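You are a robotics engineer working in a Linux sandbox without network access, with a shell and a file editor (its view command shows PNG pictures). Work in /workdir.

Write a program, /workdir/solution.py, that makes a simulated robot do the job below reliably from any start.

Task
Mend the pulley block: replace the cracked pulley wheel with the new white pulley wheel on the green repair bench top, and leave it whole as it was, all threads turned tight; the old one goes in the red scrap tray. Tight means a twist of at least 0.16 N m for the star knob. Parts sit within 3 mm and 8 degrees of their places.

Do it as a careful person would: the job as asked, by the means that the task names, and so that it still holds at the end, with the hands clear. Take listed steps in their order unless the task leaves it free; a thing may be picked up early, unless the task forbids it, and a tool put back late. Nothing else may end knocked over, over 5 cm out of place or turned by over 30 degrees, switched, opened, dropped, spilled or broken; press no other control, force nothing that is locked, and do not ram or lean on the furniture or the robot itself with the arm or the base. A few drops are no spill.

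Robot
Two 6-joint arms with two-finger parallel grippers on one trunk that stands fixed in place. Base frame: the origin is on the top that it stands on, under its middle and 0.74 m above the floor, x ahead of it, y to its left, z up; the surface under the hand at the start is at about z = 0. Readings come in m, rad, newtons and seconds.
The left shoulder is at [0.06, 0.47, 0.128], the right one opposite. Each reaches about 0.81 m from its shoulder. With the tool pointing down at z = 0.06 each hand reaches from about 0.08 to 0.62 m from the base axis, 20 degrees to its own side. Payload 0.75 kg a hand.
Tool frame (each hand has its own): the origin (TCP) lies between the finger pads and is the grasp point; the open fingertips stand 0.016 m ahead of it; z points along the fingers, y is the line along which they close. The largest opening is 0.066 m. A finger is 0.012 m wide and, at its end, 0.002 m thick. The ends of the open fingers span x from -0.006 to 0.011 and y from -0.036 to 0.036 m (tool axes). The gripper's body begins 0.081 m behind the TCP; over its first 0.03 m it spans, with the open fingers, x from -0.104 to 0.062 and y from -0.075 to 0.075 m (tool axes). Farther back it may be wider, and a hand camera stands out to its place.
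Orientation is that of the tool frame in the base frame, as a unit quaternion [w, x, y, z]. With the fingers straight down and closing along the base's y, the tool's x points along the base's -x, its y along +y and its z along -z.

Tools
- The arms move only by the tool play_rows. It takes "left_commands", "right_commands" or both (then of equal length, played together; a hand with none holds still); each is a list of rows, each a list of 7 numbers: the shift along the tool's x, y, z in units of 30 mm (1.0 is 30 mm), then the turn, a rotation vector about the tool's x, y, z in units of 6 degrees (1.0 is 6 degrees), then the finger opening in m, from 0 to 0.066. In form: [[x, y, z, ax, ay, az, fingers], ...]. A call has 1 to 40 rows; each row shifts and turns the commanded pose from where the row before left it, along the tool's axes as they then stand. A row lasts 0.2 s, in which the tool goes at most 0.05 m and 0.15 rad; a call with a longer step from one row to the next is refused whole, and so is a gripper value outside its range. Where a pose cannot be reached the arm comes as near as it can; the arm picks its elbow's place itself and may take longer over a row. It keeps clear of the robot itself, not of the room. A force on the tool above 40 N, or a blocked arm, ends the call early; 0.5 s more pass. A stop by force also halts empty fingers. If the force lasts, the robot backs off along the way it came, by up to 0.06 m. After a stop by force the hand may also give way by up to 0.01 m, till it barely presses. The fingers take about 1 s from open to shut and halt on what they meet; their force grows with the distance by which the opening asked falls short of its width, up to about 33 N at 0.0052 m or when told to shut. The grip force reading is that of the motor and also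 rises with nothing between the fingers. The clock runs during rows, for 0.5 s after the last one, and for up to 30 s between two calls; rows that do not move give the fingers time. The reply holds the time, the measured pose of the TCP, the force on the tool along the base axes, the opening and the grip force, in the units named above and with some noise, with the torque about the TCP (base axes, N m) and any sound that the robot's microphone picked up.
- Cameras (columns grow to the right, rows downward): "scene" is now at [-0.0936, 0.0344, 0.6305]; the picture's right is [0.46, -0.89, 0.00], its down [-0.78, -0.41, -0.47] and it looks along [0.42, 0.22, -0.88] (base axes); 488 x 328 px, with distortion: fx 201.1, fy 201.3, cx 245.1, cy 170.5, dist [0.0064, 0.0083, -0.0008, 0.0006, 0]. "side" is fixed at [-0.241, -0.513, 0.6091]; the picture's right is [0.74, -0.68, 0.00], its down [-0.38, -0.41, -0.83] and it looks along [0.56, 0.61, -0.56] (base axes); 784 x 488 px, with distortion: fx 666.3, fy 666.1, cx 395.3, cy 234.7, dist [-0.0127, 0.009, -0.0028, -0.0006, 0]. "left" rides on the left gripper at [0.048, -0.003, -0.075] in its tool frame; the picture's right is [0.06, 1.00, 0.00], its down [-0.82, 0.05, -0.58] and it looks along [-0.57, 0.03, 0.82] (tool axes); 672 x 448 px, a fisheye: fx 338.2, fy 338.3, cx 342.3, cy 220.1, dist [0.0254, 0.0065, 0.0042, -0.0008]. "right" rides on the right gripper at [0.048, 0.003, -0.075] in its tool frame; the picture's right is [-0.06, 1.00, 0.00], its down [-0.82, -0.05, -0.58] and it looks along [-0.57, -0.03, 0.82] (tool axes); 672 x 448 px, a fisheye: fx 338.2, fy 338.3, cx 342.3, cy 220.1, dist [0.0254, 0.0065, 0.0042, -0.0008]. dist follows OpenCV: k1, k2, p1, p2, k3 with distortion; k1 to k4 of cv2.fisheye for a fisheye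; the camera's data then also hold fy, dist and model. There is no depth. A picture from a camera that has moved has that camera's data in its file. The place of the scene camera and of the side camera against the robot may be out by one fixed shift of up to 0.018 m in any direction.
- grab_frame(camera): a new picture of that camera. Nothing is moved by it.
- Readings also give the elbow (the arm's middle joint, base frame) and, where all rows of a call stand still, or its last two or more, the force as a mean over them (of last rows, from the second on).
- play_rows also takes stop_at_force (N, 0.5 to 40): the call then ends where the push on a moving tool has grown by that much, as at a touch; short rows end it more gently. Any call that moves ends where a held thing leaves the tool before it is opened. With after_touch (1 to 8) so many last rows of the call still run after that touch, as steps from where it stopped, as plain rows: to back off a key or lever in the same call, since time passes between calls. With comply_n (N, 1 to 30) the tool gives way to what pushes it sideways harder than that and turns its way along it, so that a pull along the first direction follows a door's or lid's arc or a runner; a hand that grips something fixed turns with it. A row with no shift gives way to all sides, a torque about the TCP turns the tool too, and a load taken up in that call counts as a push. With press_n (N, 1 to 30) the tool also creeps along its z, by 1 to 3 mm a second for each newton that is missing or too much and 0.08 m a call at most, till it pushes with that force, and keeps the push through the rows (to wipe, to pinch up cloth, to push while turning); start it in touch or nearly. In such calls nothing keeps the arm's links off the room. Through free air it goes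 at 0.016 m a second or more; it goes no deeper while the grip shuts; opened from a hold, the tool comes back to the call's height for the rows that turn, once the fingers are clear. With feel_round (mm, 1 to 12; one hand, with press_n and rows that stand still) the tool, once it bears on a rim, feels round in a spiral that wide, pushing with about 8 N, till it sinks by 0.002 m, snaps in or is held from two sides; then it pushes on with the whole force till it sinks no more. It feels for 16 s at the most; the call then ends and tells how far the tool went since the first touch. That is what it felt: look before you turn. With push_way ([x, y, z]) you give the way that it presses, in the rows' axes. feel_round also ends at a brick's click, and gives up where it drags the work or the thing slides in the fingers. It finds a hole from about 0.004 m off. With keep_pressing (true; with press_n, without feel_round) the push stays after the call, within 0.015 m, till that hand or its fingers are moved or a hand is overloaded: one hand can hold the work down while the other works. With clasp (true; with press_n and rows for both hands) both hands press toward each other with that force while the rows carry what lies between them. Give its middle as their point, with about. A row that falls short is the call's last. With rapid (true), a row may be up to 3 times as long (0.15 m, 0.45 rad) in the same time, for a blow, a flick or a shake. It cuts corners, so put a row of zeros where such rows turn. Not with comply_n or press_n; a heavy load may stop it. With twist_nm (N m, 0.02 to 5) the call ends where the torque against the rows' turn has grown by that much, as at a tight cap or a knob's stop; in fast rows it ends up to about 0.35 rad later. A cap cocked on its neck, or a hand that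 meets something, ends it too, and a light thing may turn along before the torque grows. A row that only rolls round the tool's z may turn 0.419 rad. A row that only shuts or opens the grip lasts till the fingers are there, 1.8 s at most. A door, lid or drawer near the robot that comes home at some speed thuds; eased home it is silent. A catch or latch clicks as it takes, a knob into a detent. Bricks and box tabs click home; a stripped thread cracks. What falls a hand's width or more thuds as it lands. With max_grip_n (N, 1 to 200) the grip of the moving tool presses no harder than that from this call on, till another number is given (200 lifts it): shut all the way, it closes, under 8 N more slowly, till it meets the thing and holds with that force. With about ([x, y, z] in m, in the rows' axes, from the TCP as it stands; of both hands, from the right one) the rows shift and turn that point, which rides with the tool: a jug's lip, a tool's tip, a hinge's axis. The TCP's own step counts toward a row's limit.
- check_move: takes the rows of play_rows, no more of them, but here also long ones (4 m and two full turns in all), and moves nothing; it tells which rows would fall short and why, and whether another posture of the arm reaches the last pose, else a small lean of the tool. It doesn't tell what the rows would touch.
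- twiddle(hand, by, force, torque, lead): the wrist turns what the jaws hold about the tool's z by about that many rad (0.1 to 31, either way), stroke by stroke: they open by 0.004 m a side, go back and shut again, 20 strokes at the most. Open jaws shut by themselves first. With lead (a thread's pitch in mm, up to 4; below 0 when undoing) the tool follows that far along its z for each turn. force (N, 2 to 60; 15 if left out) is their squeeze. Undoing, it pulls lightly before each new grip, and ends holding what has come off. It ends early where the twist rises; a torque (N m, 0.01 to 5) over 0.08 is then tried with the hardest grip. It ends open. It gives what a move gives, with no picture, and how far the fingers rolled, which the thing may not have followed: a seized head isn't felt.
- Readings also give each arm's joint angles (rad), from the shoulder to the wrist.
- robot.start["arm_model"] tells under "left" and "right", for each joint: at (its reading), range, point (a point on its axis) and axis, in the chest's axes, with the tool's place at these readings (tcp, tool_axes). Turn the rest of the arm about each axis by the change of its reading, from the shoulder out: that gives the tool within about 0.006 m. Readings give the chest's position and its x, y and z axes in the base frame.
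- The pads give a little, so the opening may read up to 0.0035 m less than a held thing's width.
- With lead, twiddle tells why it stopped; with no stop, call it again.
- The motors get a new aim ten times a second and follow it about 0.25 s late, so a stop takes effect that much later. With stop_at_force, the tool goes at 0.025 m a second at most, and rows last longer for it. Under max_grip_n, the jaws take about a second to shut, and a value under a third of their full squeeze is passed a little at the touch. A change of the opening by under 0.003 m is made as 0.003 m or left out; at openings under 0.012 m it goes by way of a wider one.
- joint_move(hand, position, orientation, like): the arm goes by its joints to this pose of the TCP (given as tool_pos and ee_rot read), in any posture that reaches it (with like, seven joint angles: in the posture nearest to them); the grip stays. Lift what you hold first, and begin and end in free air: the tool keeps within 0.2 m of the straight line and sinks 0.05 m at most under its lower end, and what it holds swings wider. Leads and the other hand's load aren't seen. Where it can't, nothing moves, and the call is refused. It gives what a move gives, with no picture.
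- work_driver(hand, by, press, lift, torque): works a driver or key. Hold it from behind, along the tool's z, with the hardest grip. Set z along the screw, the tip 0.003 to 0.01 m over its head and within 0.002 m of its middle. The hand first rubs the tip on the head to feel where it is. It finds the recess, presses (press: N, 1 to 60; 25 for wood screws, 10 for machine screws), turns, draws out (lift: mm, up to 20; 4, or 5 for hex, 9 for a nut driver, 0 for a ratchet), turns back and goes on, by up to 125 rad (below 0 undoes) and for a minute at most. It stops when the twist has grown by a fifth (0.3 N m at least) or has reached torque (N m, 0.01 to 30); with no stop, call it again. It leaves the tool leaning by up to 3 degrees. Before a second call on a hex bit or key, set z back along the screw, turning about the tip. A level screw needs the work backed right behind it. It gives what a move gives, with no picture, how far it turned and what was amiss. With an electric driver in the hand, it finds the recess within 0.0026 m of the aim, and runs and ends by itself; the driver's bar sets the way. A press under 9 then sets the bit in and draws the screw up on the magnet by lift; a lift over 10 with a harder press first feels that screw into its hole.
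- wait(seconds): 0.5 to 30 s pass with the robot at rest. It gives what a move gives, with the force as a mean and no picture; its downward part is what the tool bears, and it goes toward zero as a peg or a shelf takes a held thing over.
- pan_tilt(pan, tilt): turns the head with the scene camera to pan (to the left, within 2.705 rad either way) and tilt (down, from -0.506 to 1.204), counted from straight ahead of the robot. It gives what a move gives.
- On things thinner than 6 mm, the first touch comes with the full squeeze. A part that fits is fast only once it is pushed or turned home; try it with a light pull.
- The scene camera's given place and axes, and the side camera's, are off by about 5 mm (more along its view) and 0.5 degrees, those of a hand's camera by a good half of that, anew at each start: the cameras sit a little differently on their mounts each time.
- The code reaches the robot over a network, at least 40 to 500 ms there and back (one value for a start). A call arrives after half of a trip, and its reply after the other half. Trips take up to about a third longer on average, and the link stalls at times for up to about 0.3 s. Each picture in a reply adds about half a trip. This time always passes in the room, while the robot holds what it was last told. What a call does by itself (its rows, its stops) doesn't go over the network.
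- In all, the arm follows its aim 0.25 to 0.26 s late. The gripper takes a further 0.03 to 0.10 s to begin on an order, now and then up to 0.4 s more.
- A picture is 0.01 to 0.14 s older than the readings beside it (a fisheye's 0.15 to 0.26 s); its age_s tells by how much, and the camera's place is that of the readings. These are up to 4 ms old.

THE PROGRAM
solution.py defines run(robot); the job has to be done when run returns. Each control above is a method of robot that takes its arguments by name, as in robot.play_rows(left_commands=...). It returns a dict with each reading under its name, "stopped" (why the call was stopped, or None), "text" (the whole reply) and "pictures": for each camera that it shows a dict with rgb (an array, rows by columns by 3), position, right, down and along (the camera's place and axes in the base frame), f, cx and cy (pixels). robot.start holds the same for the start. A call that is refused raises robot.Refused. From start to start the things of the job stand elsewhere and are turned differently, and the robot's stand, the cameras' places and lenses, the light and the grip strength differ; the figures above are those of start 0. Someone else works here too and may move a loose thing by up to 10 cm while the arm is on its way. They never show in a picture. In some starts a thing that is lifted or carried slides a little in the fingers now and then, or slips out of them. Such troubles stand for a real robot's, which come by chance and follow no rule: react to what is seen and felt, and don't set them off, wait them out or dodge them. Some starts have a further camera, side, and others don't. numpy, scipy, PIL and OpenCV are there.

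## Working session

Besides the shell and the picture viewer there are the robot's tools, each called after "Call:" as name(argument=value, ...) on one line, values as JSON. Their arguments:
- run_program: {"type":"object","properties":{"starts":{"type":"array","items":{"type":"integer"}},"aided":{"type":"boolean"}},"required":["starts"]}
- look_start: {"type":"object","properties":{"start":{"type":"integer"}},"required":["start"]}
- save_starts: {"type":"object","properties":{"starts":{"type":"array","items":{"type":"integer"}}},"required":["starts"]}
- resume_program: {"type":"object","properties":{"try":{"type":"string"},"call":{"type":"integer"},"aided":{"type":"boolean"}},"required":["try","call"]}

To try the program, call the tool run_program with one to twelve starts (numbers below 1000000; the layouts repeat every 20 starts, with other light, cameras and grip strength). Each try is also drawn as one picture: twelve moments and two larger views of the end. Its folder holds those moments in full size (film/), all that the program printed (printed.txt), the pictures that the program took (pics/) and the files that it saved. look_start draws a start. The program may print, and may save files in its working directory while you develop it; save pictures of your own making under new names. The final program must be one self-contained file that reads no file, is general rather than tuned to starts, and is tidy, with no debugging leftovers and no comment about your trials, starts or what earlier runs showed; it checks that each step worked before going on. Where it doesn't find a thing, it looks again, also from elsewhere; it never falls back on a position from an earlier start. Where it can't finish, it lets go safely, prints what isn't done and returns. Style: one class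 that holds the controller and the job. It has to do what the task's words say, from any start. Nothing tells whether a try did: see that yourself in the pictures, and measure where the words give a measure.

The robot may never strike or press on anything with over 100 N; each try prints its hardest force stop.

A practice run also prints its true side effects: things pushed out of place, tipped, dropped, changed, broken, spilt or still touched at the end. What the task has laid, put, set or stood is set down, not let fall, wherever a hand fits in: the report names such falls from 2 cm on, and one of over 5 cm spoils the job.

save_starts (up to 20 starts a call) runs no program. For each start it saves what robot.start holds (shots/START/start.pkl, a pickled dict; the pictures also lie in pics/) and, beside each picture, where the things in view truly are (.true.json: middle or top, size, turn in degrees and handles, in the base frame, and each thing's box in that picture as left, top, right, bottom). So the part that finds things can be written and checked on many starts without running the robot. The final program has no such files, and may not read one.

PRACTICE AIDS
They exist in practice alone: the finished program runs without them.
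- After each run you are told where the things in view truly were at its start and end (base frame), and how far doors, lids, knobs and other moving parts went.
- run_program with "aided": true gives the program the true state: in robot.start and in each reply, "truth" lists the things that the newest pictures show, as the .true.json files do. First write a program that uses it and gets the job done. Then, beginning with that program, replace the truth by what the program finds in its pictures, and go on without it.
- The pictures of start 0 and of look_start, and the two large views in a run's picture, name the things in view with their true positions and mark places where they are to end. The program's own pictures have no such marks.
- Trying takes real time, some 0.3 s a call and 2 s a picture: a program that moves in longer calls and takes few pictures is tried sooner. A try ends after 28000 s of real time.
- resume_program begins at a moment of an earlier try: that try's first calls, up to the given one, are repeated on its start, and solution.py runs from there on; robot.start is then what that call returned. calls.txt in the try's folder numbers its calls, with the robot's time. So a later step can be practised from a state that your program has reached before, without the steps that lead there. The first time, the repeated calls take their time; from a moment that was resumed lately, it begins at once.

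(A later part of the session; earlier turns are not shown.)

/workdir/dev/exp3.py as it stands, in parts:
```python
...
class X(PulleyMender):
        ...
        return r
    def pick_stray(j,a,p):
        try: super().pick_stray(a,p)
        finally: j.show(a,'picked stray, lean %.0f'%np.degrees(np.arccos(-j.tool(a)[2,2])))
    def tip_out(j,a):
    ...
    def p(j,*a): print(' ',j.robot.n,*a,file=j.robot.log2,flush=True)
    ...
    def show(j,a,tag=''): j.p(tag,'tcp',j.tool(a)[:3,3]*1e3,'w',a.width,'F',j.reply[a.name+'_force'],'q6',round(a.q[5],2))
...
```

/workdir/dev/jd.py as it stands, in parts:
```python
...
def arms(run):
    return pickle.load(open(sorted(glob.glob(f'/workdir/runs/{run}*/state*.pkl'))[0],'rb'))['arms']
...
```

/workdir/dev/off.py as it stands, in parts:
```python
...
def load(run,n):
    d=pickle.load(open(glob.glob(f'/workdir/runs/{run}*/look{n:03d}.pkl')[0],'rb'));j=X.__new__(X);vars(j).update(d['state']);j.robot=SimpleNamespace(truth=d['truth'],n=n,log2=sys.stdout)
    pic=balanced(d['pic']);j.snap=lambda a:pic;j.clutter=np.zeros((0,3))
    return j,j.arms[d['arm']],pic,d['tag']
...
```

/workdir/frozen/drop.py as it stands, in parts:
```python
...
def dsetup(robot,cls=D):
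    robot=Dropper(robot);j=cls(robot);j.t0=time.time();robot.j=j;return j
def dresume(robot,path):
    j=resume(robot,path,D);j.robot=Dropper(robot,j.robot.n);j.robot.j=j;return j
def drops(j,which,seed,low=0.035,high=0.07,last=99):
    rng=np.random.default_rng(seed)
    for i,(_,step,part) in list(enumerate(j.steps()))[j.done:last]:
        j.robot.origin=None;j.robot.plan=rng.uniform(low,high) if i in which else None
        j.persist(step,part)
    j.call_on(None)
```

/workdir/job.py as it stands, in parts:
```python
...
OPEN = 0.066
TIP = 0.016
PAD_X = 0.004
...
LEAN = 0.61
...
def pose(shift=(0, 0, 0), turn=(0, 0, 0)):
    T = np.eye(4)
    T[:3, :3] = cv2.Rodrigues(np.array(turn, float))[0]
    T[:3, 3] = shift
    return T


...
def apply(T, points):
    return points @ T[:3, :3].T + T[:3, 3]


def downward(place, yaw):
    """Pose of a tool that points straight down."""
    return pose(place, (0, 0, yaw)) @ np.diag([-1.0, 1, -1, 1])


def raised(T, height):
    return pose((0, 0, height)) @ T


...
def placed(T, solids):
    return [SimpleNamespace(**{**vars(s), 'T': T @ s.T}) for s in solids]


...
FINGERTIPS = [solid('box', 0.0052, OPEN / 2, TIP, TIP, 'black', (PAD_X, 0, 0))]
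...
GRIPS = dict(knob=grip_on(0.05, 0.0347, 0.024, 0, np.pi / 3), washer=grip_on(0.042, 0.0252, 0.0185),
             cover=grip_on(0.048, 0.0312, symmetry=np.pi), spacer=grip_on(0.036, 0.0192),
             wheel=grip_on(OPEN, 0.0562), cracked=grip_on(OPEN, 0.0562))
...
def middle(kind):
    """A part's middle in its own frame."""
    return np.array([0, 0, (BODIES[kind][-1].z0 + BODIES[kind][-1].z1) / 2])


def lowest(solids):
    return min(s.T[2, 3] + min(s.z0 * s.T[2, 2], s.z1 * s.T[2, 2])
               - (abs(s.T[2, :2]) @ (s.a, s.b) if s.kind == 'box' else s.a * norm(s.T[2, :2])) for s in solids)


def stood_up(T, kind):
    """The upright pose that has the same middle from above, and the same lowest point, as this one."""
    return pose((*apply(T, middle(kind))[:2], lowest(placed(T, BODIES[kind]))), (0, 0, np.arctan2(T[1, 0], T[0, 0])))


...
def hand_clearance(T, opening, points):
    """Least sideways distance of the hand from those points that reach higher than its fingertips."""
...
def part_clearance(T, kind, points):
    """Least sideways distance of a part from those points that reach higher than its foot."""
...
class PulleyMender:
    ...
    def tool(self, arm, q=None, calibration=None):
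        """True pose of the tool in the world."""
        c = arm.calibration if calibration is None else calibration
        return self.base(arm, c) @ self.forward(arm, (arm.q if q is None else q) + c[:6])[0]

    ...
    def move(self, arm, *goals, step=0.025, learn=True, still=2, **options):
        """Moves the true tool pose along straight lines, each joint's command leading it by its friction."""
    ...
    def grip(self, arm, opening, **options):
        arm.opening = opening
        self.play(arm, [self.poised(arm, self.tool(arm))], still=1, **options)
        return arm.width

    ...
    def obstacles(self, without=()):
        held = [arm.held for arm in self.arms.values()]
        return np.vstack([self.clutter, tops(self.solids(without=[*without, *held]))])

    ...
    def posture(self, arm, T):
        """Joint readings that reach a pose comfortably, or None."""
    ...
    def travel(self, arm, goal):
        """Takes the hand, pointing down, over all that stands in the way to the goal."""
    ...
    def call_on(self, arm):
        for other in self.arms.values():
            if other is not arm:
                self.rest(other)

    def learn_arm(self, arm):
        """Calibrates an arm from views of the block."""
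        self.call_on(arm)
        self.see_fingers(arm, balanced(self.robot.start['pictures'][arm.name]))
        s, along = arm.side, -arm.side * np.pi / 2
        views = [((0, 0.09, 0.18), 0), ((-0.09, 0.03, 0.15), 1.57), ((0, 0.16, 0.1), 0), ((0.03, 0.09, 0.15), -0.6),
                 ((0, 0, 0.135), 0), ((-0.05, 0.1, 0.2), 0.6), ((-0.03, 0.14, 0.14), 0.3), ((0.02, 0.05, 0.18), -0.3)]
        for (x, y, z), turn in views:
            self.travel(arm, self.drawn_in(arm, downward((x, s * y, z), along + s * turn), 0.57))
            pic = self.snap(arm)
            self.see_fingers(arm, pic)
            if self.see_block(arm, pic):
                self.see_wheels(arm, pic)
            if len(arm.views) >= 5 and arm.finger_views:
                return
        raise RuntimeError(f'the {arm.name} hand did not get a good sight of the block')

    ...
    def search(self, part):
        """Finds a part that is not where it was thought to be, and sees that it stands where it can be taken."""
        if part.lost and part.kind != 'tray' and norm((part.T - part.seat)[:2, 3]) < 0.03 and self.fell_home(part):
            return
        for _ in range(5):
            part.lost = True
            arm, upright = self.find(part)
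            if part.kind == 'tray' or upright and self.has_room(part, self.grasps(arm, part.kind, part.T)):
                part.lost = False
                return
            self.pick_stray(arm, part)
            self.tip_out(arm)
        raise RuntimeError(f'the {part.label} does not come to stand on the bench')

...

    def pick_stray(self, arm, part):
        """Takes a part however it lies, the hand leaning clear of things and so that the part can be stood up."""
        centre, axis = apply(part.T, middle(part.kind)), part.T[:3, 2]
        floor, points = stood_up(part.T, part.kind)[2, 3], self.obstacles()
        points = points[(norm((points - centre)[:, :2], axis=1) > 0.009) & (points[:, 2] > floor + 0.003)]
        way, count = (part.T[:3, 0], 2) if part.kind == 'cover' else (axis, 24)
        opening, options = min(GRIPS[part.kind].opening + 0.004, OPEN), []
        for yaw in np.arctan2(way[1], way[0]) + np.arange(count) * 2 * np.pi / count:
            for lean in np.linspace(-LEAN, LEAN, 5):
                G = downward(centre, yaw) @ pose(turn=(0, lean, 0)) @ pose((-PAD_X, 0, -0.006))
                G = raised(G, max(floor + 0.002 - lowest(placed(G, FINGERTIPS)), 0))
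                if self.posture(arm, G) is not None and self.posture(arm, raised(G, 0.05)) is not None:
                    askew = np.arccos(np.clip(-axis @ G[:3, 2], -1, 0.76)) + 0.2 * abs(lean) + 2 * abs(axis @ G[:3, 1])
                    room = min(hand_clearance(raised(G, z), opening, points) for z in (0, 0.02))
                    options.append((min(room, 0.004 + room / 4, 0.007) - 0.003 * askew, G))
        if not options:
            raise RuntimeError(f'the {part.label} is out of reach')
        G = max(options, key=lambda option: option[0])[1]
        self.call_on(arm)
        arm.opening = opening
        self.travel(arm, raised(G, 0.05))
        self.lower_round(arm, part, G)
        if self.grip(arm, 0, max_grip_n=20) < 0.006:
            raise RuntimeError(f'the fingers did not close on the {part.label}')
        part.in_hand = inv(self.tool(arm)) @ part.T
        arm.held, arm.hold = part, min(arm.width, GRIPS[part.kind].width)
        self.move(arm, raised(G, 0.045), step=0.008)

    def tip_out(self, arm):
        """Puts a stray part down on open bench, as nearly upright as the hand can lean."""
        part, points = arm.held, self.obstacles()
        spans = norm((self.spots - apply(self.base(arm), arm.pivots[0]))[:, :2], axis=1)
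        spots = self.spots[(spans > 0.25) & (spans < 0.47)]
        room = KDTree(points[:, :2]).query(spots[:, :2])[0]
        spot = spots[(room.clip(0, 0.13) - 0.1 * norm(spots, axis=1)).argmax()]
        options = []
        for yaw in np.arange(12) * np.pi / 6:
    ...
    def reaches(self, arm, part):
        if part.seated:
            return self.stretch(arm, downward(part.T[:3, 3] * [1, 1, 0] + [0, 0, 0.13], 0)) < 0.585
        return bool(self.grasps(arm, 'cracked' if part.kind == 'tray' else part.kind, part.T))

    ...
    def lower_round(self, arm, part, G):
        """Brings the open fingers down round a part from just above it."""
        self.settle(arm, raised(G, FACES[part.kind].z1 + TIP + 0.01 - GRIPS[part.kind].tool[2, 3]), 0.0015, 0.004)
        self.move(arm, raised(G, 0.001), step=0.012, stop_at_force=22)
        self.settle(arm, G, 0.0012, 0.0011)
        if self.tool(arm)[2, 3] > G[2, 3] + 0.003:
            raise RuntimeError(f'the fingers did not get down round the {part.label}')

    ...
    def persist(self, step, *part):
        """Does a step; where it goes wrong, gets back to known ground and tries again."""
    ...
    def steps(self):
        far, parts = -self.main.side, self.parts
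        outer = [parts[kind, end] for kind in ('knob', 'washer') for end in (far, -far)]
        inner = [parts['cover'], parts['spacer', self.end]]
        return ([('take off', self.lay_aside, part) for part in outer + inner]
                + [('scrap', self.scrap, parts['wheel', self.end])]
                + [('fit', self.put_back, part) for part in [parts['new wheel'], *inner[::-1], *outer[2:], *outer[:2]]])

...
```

View /workdir/view/a.png

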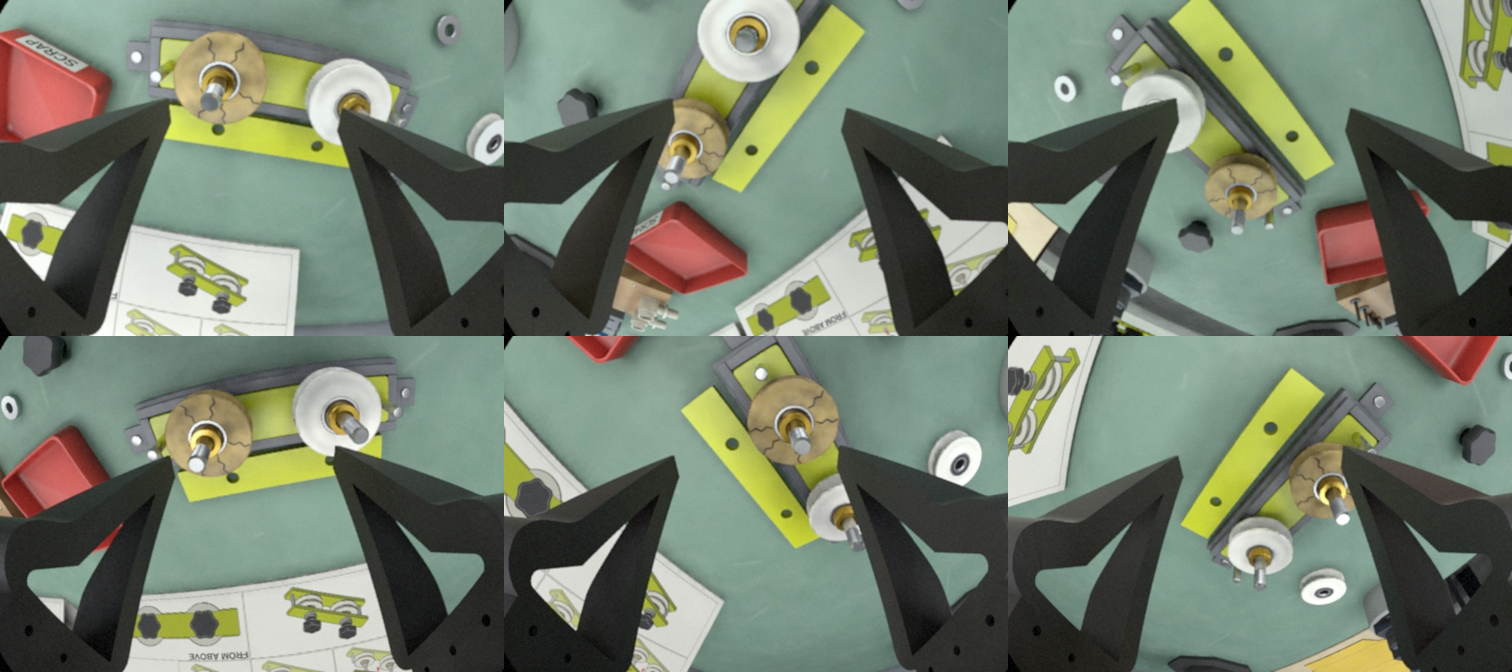

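```bash
cd /workdir && python - <<'EOF'
s=open('job.py').read()
a=s.index("    def pick_stray(self");b=s.index("    def tip_out(self")
s=s[:a]+'''    def stray_grasp(self, arm, part):
        """The hand's pose on a part however it lies, leaning clear of things and so that the part can be stood up,
        and the room that the hand has there."""
        centre, axis = apply(part.T, middle(part.kind)), part.T[:3, 2]
        floor, points = stood_up(part.T, part.kind)[2, 3], self.obstacles()
        points = points[(norm((points - centre)[:, :2], axis=1) > 0.009) & (points[:, 2] > floor + 0.003)]
        way, count = (part.T[:3, 0], 2) if part.kind == 'cover' else (axis, 24)
        options = []
        for yaw in np.arctan2(way[1], way[0]) + np.arange(count) * 2 * np.pi / count:
            for lean in np.linspace(-LEAN, LEAN, 5):
                G = downward(centre, yaw) @ pose(turn=(0, lean, 0)) @ pose((-PAD_X, 0, -0.006))
                G = raised(G, max(floor + 0.002 - lowest(placed(G, FINGERTIPS)), 0))
                if self.posture(arm, G) is not None and self.posture(arm, raised(G, 0.05)) is not None:
                    askew = np.arccos(np.clip(-axis @ G[:3, 2], -1, 0.76)) + 0.2 * abs(lean) + 2 * abs(axis @ G[:3, 1])
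                    room = min(hand_clearance(raised(G, z), GRIPS[part.kind].opening, points) for z in (0, 0.02))
                    options.append((min(room, 0.004 + room / 4, 0.007) - 0.003 * askew, G, room))
        if not options:
            raise RuntimeError(f'the {part.label} is out of reach')
        return max(options, key=lambda option: option[0])[1:]

    def pick_stray(self, arm, part, G):
        arm.opening = min(GRIPS[part.kind].opening + 0.004, OPEN)
        self.travel(arm, raised(G, 0.05))
        self.lower_round(arm, part, G)
        if self.grip(arm, 0, max_grip_n=20) < 0.006:
            raise RuntimeError(f'the fingers did not close on the {part.label}')
        part.in_hand = inv(self.tool(arm)) @ part.T
        arm.held, arm.hold = part, min(arm.width, GRIPS[part.kind].width)
        self.move(arm, raised(G, 0.045), step=0.008)

    def drag_out(self, arm, part):
        """Draws a part that the fingers cannot get round into the open, with the shut fingertips on its top."""
        points, level, angles = self.obstacles(), stood_up(part.T, part.kind), np.arange(24) * np.pi / 12
        way = max(0.04 * np.c_[np.cos(angles), np.sin(angles), 0 * angles], key=lambda way: sum(
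            min(part_clearance(pose(share * way) @ level, part.kind, points), 0.03) for share in (0.1, 0.3, 0.6, 1)))
        top = apply(part.T, middle(part.kind)) + (0, 0, middle(part.kind)[2])
        hands = [downward(top, yaw) @ pose((-PAD_X, 0, -TIP)) for yaw in angles]
        hands = [G for G in hands if all(self.posture(arm, pose(way * k) @ raised(G, 0.04)) is not None for k in (0, 1))]
        if not hands:
            raise RuntimeError(f'the {part.label} is out of reach')
        G, arm.opening = max(hands, key=lambda G: hand_clearance(G, 0, points)), 0.0
        self.travel(arm, raised(G, 0.04))
        self.move(arm, raised(G, 0.002), step=0.012, stop_at_force=22)
        self.move(arm, raised(G, -0.004), pose(way) @ raised(G, -0.004), step=0.005, learn=False)
        part.T = pose(way) @ part.T
        self.move(arm, pose(way) @ raised(G, 0.04), step=0.012)

'''+s[b:]
s=s.replace("""            self.pick_stray(arm, part)
            self.tip_out(arm)
""","""            self.call_on(arm)
            G, room = self.stray_grasp(arm, part)
            if room < 0.002 and part.kind != 'knob' and stood_up(part.T, part.kind)[2, 3] < 0.007:
                self.drag_out(arm, part)
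            else:
                self.pick_stray(arm, part, G)
                self.tip_out(arm)
""")
open('job.py','w').write(s)
s=open('dev/exp3.py').read()
s=s.replace("""    def pick_stray(j,a,p):
        try: super().pick_stray(a,p)
""","""    def stray_grasp(j,a,p):
        r=super().stray_grasp(a,p);j.p('stray room %.1f'%(r[1]*1e3));return r
    def drag_out(j,a,p):
        m=j.move
        def mv(*k,**o): e=m(*k,**o);j.show(a,'drag move');return e
        j.move=mv
        try: super().drag_out(a,p)
        finally: del j.move
        j.p('dragged',p.T[:3,3]*1e3)
    def pick_stray(j,a,p,G):
        try: super().pick_stray(a,p,G)
""")
open('dev/exp3.py','w').write(s)
EOF
cat dev/dbg.py | head -60; grep -n '^ *17[0-6]' runs/025_start77/calls.txt | cut -c1-150; sed -n 168,178p runs/025_start77/calls.txt | cut -c1-150
```

```text
import sys,pickle,time,copy,numpy as np,cv2
sys.path[:0]=['/workdir','/workdir/dev']
from job import *
np.set_printoptions(precision=2,suppress=True,linewidth=200)
class Spy:
    """counts calls, keeps texts"""
    def __init__(s,robot,n=0): s.r=robot;s.n=n;s.start=robot.start;s.Refused=robot.Refused;s.truth=None;s.log=open('texts.txt','w');s.log2=open('log.txt','w');s.jl=open('joints.pkl','wb')
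    def __getattr__(s,k):
        f=getattr(s.r,k)
        def g(**a):
            r=f(**a);s.n+=1
            if 'truth' in r: s.truth=r['truth']
            t=[l for l in r['text'].split('\n') if not l.startswith(('left_','right_','chest','head','clock','taken','truth')) and 'joints allow' not in l]
            s.log.write(f"{s.n} {k} {({x:y for x,y in a.items() if 'commands' not in x})} t={r.get('clock')} stopped={r['stopped']} {t}\n");s.log.flush()
            return r
        return g
def state(j): return {k:v for k,v in vars(j).items() if k not in('robot',) and not callable(v)}
def draw(pic,Tc,solids,edges=None,z=2,box=None):
    im=cv2.resize(pic['rgb'][:,:,::-1],None,fx=z,fy=z,interpolation=cv2.INTER_CUBIC);o=Tc[:3,3]
    for s in solids:
        X,t=outline(s,o,0.001);dist=np.linalg.norm(X-o,axis=1);d,w=cast(solids,o,(X-o)/dist[:,None])
        for p in project(pic,apply(inv(Tc),X[d>dist-0.0005])): 
            u,v=np.rint((p+.5)*z-.5).astype(int)
            if 0<=u<im.shape[1] and 0<=v<im.shape[0]: im[v:v+1+(z>2),u:u+1+(z>2)]=(255,0,255)
    if edges is not None:
        for p in edges.pixels: cv2.circle(im,tuple(np.rint((p+.5)*z-.5).astype(int)),1,(0,255,255),-1)
    return im if box is None else im[box[1]*z:box[3]*z,box[0]*z:box[2]*z]
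170:170 359.1 s grab_frame
171:171 362.8 s play_rows
172:172 362.9 s grab_frame
173:173 366.7 s play_rows
174:174 366.7 s grab_frame
175:175 371.9 s play_rows
176:176 373.1 s play_rows
168 356.8 s grab_frame
169 359.0 s play_rows
170 359.1 s grab_frame
171 362.8 s play_rows
172 362.9 s grab_frame
173 366.7 s play_rows
174 366.7 s grab_frame
175 371.9 s play_rows
176 373.1 s play_rows
177 374.7 s play_rows
178 375.6 s play_rows
```

```bash
cd /workdir && cat >> dev/drop.py <<'EOF'
def lresume(robot,run,look,st):
    j=dresume(robot,f'{run}/state{st:03d}.pkl');vars(j).update(pickle.load(open(f'/workdir/runs/{run}/look{look:03d}.pkl','rb'))['state']);j.robot.n=look;return j
def guarded(f):
    def run(robot):
        try: f(robot)
        except RuntimeError as e: print('GAVE UP',str(e)[:100])
    return run
EOF
cp job.py dev/exp3.py dev/drop.py frozen/ && cat > solution.py <<'EOF'
import sys; sys.path[:0]=['/workdir/frozen']
import job
sys.path[1:1]=['/workdir/dev']
from drop import *
@guarded
def run(robot):
    j=lresume(robot,'025_start77',174,148)
    drops(j,[],0,last=5)
EOF
```

```text
(no output)
```

Call:
resume_program(try="025_start77", call=174, aided=true)

```text
start 77: the program ran to its end; ended at 439 s after 37 calls; force stops 0; side effects: none; picture: runs/026_start77/film.png
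truly, at the start (base frame, m): white pulley wheel middle [0.25, 0.101, 0.037], turned -90.0 degrees; white pulley wheel middle [0.251, 0.299, 0.009], turned -77.0 degrees; cover plate middle [0.25, 0.058, 0.058], turned -90.0 degrees; thick washer middle [0.25, 0.101, 0.066], turned -90.0 degrees; thick washer middle [0.25, 0.015, 0.066], turned -90.0 degrees; star knob middle [0.25, 0.101, 0.084], turned -90.0 degrees; star knob middle [0.25, 0.015, 0.084], turned -90.0 degrees; cracked pulley wheel middle [0.25, 0.015, 0.037], turned -90.0 degrees; red scrap tray top [0.303, -0.159, 0.004], turned -113.0 degrees; red scrap tray middle [0.303, -0.159, 0.016], turned -113.0 degrees; axle plate middle [0.25, 0.058, 0.047], turned -90.0 degrees; valve stem middle [0.23, -0.287, 0.041], turned -90.0 degrees; tap body middle [0.318, -0.312, 0.032], turned -90.0 degrees; valve stem middle [0.23, -0.332, 0.041], turned -90.0 degrees; pulley leaflet middle [0.546, -0.081, 0.133], turned -91.0 degrees; black gasket middle [0.23, -0.374, 0.039], turned -90.0 degrees
truly, at the end (base frame, m): brass spacer middle [0.25, 0.101, 0.05], turned -90.0 degrees; white pulley wheel middle [0.25, 0.101, 0.037], turned -90.0 degrees; brass spacer middle [0.25, 0.015, 0.05], turned -90.0 degrees; white pulley wheel middle [0.251, 0.299, 0.009], turned -77.0 degrees; cover plate middle [0.365, 0.05, 0.004], turned -90.0 degrees; thick washer middle [0.329, 0.196, 0.004], turned -30.0 degrees; thick washer middle [0.172, 0.183, 0.004], turned -39.0 degrees; star knob middle [0.148, 0.099, 0.014], turned 59.0 degrees; star knob middle [0.149, -0.022, 0.014], turned 60.0 degrees; cracked pulley wheel middle [0.25, 0.015, 0.037], turned -90.0 degrees; red scrap tray top [0.303, -0.159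, 0.004], turned -113.0 degrees; black gasket middle [0.23, -0.416, 0.039], turned -90.0 degrees; black gasket middle [0.23, -0.374, 0.039], turned -90.0 degrees; tap body middle [0.318, -0.392, 0.032], turned -90.0 degrees; valve stem middle [0.23, -0.332, 0.041], turned -90.0 degrees; tap body middle [0.318, -0.312, 0.032], turned -90.0 degrees
```

```bash
cd /workdir && cut -c1-200 runs/026_start77/log.txt; cat runs/026_start77/printed.txt | cut -c1-200
```

```text
  174 SEARCH cover
  180 places 3 [[55.0, -1.0, 4.0]]
  186 LYING cover views 3 overlap 0.93 middle [53.09  0.63  4.  ] tilt 0 az 0 low 0.0 cpu 1.2 TRUTH [([50, -3, 5], 0)]
  186 stands True [0.64, 0.61, 0.6]
  186 NO ROOM cover [51.85 -0.25 -0.04]
  186 stray room -9.5
  187 drag move tcp [55.98  0.44 61.92] w 0.0 F [0.6, -0.3, 2.2] q6 1.03
  188 drag move tcp [56.6  -1.7  25.74] w 0.0 F [0.3, -1.4, 2.0] q6 1.03
  189 drag move tcp [90.84 -6.07 24.97] w 0.0 F [-6.1, 6.6, 6.3] q6 0.96
  190 drag move tcp [95.83 -0.73 64.22] w 0.0 F [0.3, -0.3, -4.1] q6 0.96
  190 dragged [91.85 -0.25 -0.04]
  196 places 3 [[85.0, -7.0, 4.0]]
  196 LYING cover views 3 overlap 0.95 middle [86.35 -4.25  4.  ] tilt 0 az 0 low 0.0 cpu 1.2 TRUTH [([83, -8, 5], 0)]
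  196 stands True [0.59, 0.61, 0.6]
  196 FOUND cover  [86.13 -3.87  0.32] [([83, -8, 5], 0)]
  198 locate cover True [86.51 -2.88  0.55] change [0.38 0.98 0.23 0.04] [0.86]
  202 gripped cover [ 3.81  0.   17.5 ] tcp [86.46 -6.71 18.04] w 0.0317 F [1.8, -3.8, 0.4] q6 -0.61
  204 held cover [ 3.33  0.04 17.34] change [ 0.48  0.04  0.15 -0.   -3.53  1.84] foot [114.35  -5.81  39.72] [0.88]
  206 set down 0.4 tcp [115.08  -9.88  17.75] w 0.0315 F [2.0, -2.9, 11.1] q6 -0.63
  210 locate cover True [114.72  -6.56   0.75] change [-0.37 -0.05  0.75  1.04] [0.86]
  210 CHECKPOINT 5 lay_aside ['cover'] clock 433.7 wall 5158
```

```bash
cd /workdir && python - <<'EOF'
import glob,re
for f in sorted(glob.glob('runs/0*/log.txt')):
    last=-99
    for l in open(f):
        n=l.split()[0]
        if not n.isdigit(): continue
        n=int(n)
        if ' LOST ' in l: last=n
        m=re.search(r'locate (.*?) (True|False) \[.*?\] change \[(.*?)\]',l)
        if m:
            c=[float(x) for x in m[3].split()]
            if (m[2]=='False' or (c[0]**2+c[1]**2)**.5>14): print(f[5:16],l.strip()[:170],'lost at',last)
EOF
ls runs/025_start74 | grep -v -E 'look|state' ; head -5 runs/025_start74/printed.txt
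```

```text
010_start21 257 locate tray True [-116.   -187.94   -0.25] change [-25.69  13.2   -0.25 -95.75] [0.09, 0.91, 0.0] lost at -99
012_start35 187 locate tray False [  32.37 -197.93    0.  ] change [0. 0. 0. 0.] [0.43, 0.46, 0.26, 0.0] lost at -99
012_start35 189 locate tray True [  11.17 -193.72   -0.17] change [-21.21   4.21  -0.17 -31.19] [0.35, 0.79, 0.37] lost at -99
012_start35 205 locate new wheel True [-134.86  218.58   -0.15] change [ 12.48  14.65  -0.15 -87.27] [0.11, 0.92] lost at -99
015_start24 333 locate knob False [ 69.92 159.25  -0.39] change [0. 0. 0. 0.] [0.0, 0.0, 0.26] lost at -99
015_start24 335 locate knob True [75.42 99.73 -0.04] change [  5.5  -59.52  -0.04 520.46] [0.0, 0.75, 0.0] lost at -99
015_start24 380 locate knob False [-0.11 43.94 71.  ] change [0. 0. 0. 0.] [0.5] lost at -99
015_start31 249 locate cover True [ 84.79 -10.32  -0.12] change [  22.54   -3.27   -0.12 1601.09] [0.0, 0.64, 0.42, 0.33] lost at 244
016_start23 125 locate washer True [-91.98 -42.7   -0.51] change [-1.33 72.54 -0.51  3.32] [0.65, 0.63, 0.77] lost at -99
016_start23 243 locate washer True [ -91.27 -114.2    -0.49] change [  0.34 -71.6   -0.09  -0.  ] [0.88, 0.88, 0.88, 0.0] lost at -99
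016_start26 128 locate washer True [-90.6  -42.73  -0.36] change [-0.27 71.73 -0.36  2.49] [0.56, 0.55, 0.74] lost at -99
016_start26 258 locate washer True [ -90.58 -114.24   -0.03] change [  0.02 -71.51   0.33   0.  ] [0.0, 0.95] lost at -99
016_start27 176 locate new wheel True [-83.3  204.54   0.12] change [-71.57  -0.21   0.12   1.04] [0.0, 0.95] lost at -99
016_start36 183 locate new wheel True [-76.61 157.17  -1.27] change [-16.3   40.68  -1.27  -0.  ] [0.09, 1.0, 0.22] lost at 178
016_start36 284 locate washer True [-151.89  180.96   -0.29] change [-34.67  28.42  -0.29  -0.  ] [0.0, 0.84] lost at 279
016_start39 169 locate cracked wheel True [-129.13 -110.87    0.15] change [-26.36 -55.85   0.47   0.91] [0.04, 0.75] lost at -99
017_start40 56 locate knob False [-17.11 -13.44   0.  ] change [0. 0. 0. 0.] [0.23, 0.25, 0.25] lost at 51
017_start40 58 locate knob False [-17.11 -13.44   0.  ] change [0. 0. 0. 0.] [0.25, 0.0, 0.27] lost at 51
017_start40 60 locate knob True [-98.09  10.35  -0.07] change [ -80.98   23.79   -0.07 -193.69] [0.0, 0.1, 0.47] lost at 51
017_start40 92 locate knob False [21.03 64.16  0.  ] change [0. 0. 0. 0.] [0.0, 0.2, 0.12] lost at 87
017_start40 94 locate knob True [-34.83 130.39  -0.44] change [-55.85  66.23  -0.44 391.33] [0.0, 0.54, 0.0, 0.0] lost at 87
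017_start40 109 locate washer True [164.75  79.26   0.07] change [166.05  41.53   0.07  -0.  ] [0.0, 0.31, 0.43, 0.28] lost at 104
017_start40 126 locate washer False [ 23.88 102.79   0.  ] change [0. 0. 0. 0.] [0.17, 0.4] lost at 121
017_start40 128 locate washer False [ 23.88 102.79   0.  ] change [0. 0. 0. 0.] [0.0, 0.33] lost at 121
017_start40 130 locate washer True [  0.   115.77  -0.08] change [-23.87  12.98  -0.08   0.  ] [0.25, 0.41, 0.17] lost at 121
017_start40 145 locate cover True [-73.59  28.84   0.22] change [  -3.48  -21.59    0.22 1313.95] [0.08, 0.63, 0.46, 0.16] lost at 141
017_start40 160 locate spacer False [-36.9   11.32   0.  ] change [0. 0. 0. 0.] [0.0, 0.0, 0.0] lost at 155
017_start40 162 locate spacer False [-36.9   11.32   0.  ] change [0. 0. 0. 0.] [0.0, 0.0] lost at 155
017_start40 164 locate spacer False [-36.9   11.32   0.  ] change [0. 0. 0. 0.] [0.0] lost at 155
017_start40 171 locate spacer False [ -44.1  -328.28    0.  ] change [0. 0. 0. 0.] [0.15, 0.13, 0.27, 0.12] lost at 155
017_start40 191 locate cracked wheel False [29.48  7.31  0.  ] change [0. 0. 0. 0.] [0.0] lost at 186
017_start40 193 locate cracked wheel False [29.48  7.31  0.  ] change [0. 0. 0. 0.] [0.0, 0.0, 0.0] lost at 186
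017_start40 195 locate cracked wheel False [29.48  7.31  0.  ] change [0. 0. 0. 0.] [0.09, 0.0] lost at 186
017_start41 53 locate knob False [-3.33  7.41  0.  ] change [0. 0. 0. 0.] [0.29, 0.21, 0.21] lost at 49
017_start41 55 locate knob False [-3.33  7.41  0.  ] change [0. 0. 0. 0.] [0.31, 0.0] lost at 49
017_start41 57 locate knob False [-3.33  7.41  0.  ] change [0. 0. 0. 0.] [0.28, 0.09] lost at 49
017_start41 62 locate knob False [-327.33   17.01    0.  ] change [0. 0. 0. 0.] [0.07, 0.21, 0.23, 0.08] lost at 49
017_start41 66 locate knob False [-144.93   78.21    0.  ] change [0. 0. 0. 0.] [0.0, 0.0, 0.1] lost at 49
017_start41 68 locate knob True [ 49.52 -89.35   0.21] change [ 187.25 -203.56    0.21 -333.96] [0.0, 0.0, 0.44, 0.12] lost at 49
017_start45 61 locate knob True [-96.76  -7.9   -0.42] change [-78.76  16.9   -0.42 402.18] [0.36, 0.48, 0.23] lost at 56
017_start45 95 locate knob True [-153.3    26.76    0.08] change [-139.99  -43.09    0.08   98.03] [0.31, 0.45, 0.19] lost at 90
017_start45 113 locate washer False [-61.36 -58.88   0.  ] change [0. 0. 0. 0.] [0.0, 0.25, 0.07] lost at 108
017_start45 115 locate washer False [-61.36 -58.88   0.  ] change [0. 0. 0. 0.] [0.0, 0.31] lost at 108
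017_start45 117 locate washer False [-61.36 -58.88   0.  ] change [0. 0. 0. 0.] [0.0] lost at 108
017_start45 122 locate washer False [ 113.84 -469.28    0.  ] change [0. 0. 0. 0.] [0.09, 0.23, 0.3, 0.24] lost at 108
017_start45 126 locate washer False [ 115.04 -382.88    0.  ] change [0. 0. 0. 0.] [0.0, 0.26, 0.35, 0.26] lost at 108
017_start45 128 locate washer False [ 233.84 -420.08    0.  ] change [0. 0. 0. 0.] [0.14, 0.19, 0.19, 0.23] lost at 108
017_start45 148 locate washer False [-30.88  52.21   0.  ] change [0. 0. 0. 0.] [0.0, 0.38, 0.28, 0.13] lost at 143
017_start45 150 locate washer True [56.18 44.86  0.07] change [87.05 -7.35  0.07 -0.  ] [0.26, 0.55] lost at 143
017_start45 166 locate cover True [-60.94  23.53  -0.3 ] change [ -54.33  -65.01   -0.3  1680.4 ] [0.05, 0.89, 0.72, 0.0] lost at 161
017_start45 184 locate spacer False [-31.27 -18.08   0.  ] change [0. 0. 0. 0.] [0.2, 0.0] lost at 179
017_start45 186 locate spacer True [ 51.06 -54.63  -0.04] change [ 82.32 -36.55  -0.04   0.  ] [0.11, 0.73, 0.0] lost at 179
017_start45 203 locate cracked wheel False [-57.77 -73.6    0.  ] change [0. 0. 0. 0.] [0.1, 0.0] lost at 198
017_start45 205 locate cracked wheel False [-57.77 -73.6    0.  ] change [0. 0. 0. 0.] [0.09] lost at 198
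017_start45 207 locate cracked wheel False [-57.77 -73.6    0.  ] change [0. 0. 0. 0.] [0.09] lost at 198
017_start48 55 locate knob False [-21.98 -36.53   0.  ] change [0. 0. 0. 0.] [0.31, 0.21, 0.2] lost at 50
017_start48 57 locate knob False [-21.98 -36.53   0.  ] change [0. 0. 0. 0.] [0.34, 0.0] lost at 50
017_start48 59 locate knob True [-224.02  124.42   -0.09] change [-202.05  160.96   -0.09 -698.42] [0.0, 0.42, 0.11] lost at 50
025_start75 192 locate knob False [-114.46  101.76    0.77] change [0. 0. 0. 0.] [0.0, 0.19] lost at 124
025_start80 270 locate new wheel True [-41.24 246.12   0.07] change [32.89 39.75  1.66  0.  ] [0.0, 0.96] lost at 251
calls.txt
film
film.png
joints.pkl
log.txt
pics
printed.txt
solution.py
texts.txt
Trying again, because the knob slipped out of the fingers.
Trying again, because the knob slipped out of the fingers.
Trying again, because the washer slipped out of the fingers.
Trying again, because the cover slipped out of the fingers.
Trying again, because the cracked wheel slipped out of the fingers.
```

```bash
cd /workdir && cat >> dev/drop.py <<'EOF'
def misplace(j,part,rng):
    """practice only: the part is believed to be up to 10 cm from where it is"""
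    pts=j.obstacles([part])
    for _ in range(60):
        a=rng.uniform(0,6.28);T=pose(rng.uniform(0.06,0.1)*np.array([np.cos(a),np.sin(a),0]))@part.T@pose(turn=(0,0,rng.uniform(-.4,.4)))
        old,part.T=part.T,T
        if part_clearance(T,part.kind,pts)>0.01 and any(j.reaches(a,part) for a in j.arms.values()):
            j.p('MISPLACED',part.label,old[:3,3]*1e3,'->',T[:3,3]*1e3);return
        part.T=old
def trial(j,seed,pdrop,pmove,low=0.035,high=0.085,last=99):
    rng=np.random.default_rng(seed);which=rng.random(14)<pdrop;moved=rng.random(14)<pmove;plans=rng.uniform(low,high,14)
    for i,(verb,step,part) in list(enumerate(j.steps()))[j.done:last]:
        j.robot.origin=None;j.robot.plan=plans[i] if which[i] else None
        if verb=='scrap' and pmove: misplace(j,j.parts['tray'],rng)
        if verb=='fit' and moved[i]: misplace(j,part,rng)
        j.persist(step,part)
    j.call_on(None);print('DONE')
EOF
cp job.py dev/exp3.py dev/drop.py frozen/ && cat > solution.py <<'EOF'
import sys; sys.path[:0]=['/workdir/frozen']
import job
sys.path[1:1]=['/workdir/dev']
from drop import *
@guarded
def run(robot):
    seed=int(abs(robot.start['left_tool_pos'][0])*1e4)
    j=dsetup(robot);j.persist(j.prepare)
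    trial(j,seed,0.4,0.4)
EOF
df -h /workdir | tail -1; du -sh runs
```

```text
/dev/vda        252G  6.7G   75G   9% /
5.1G	runs
```

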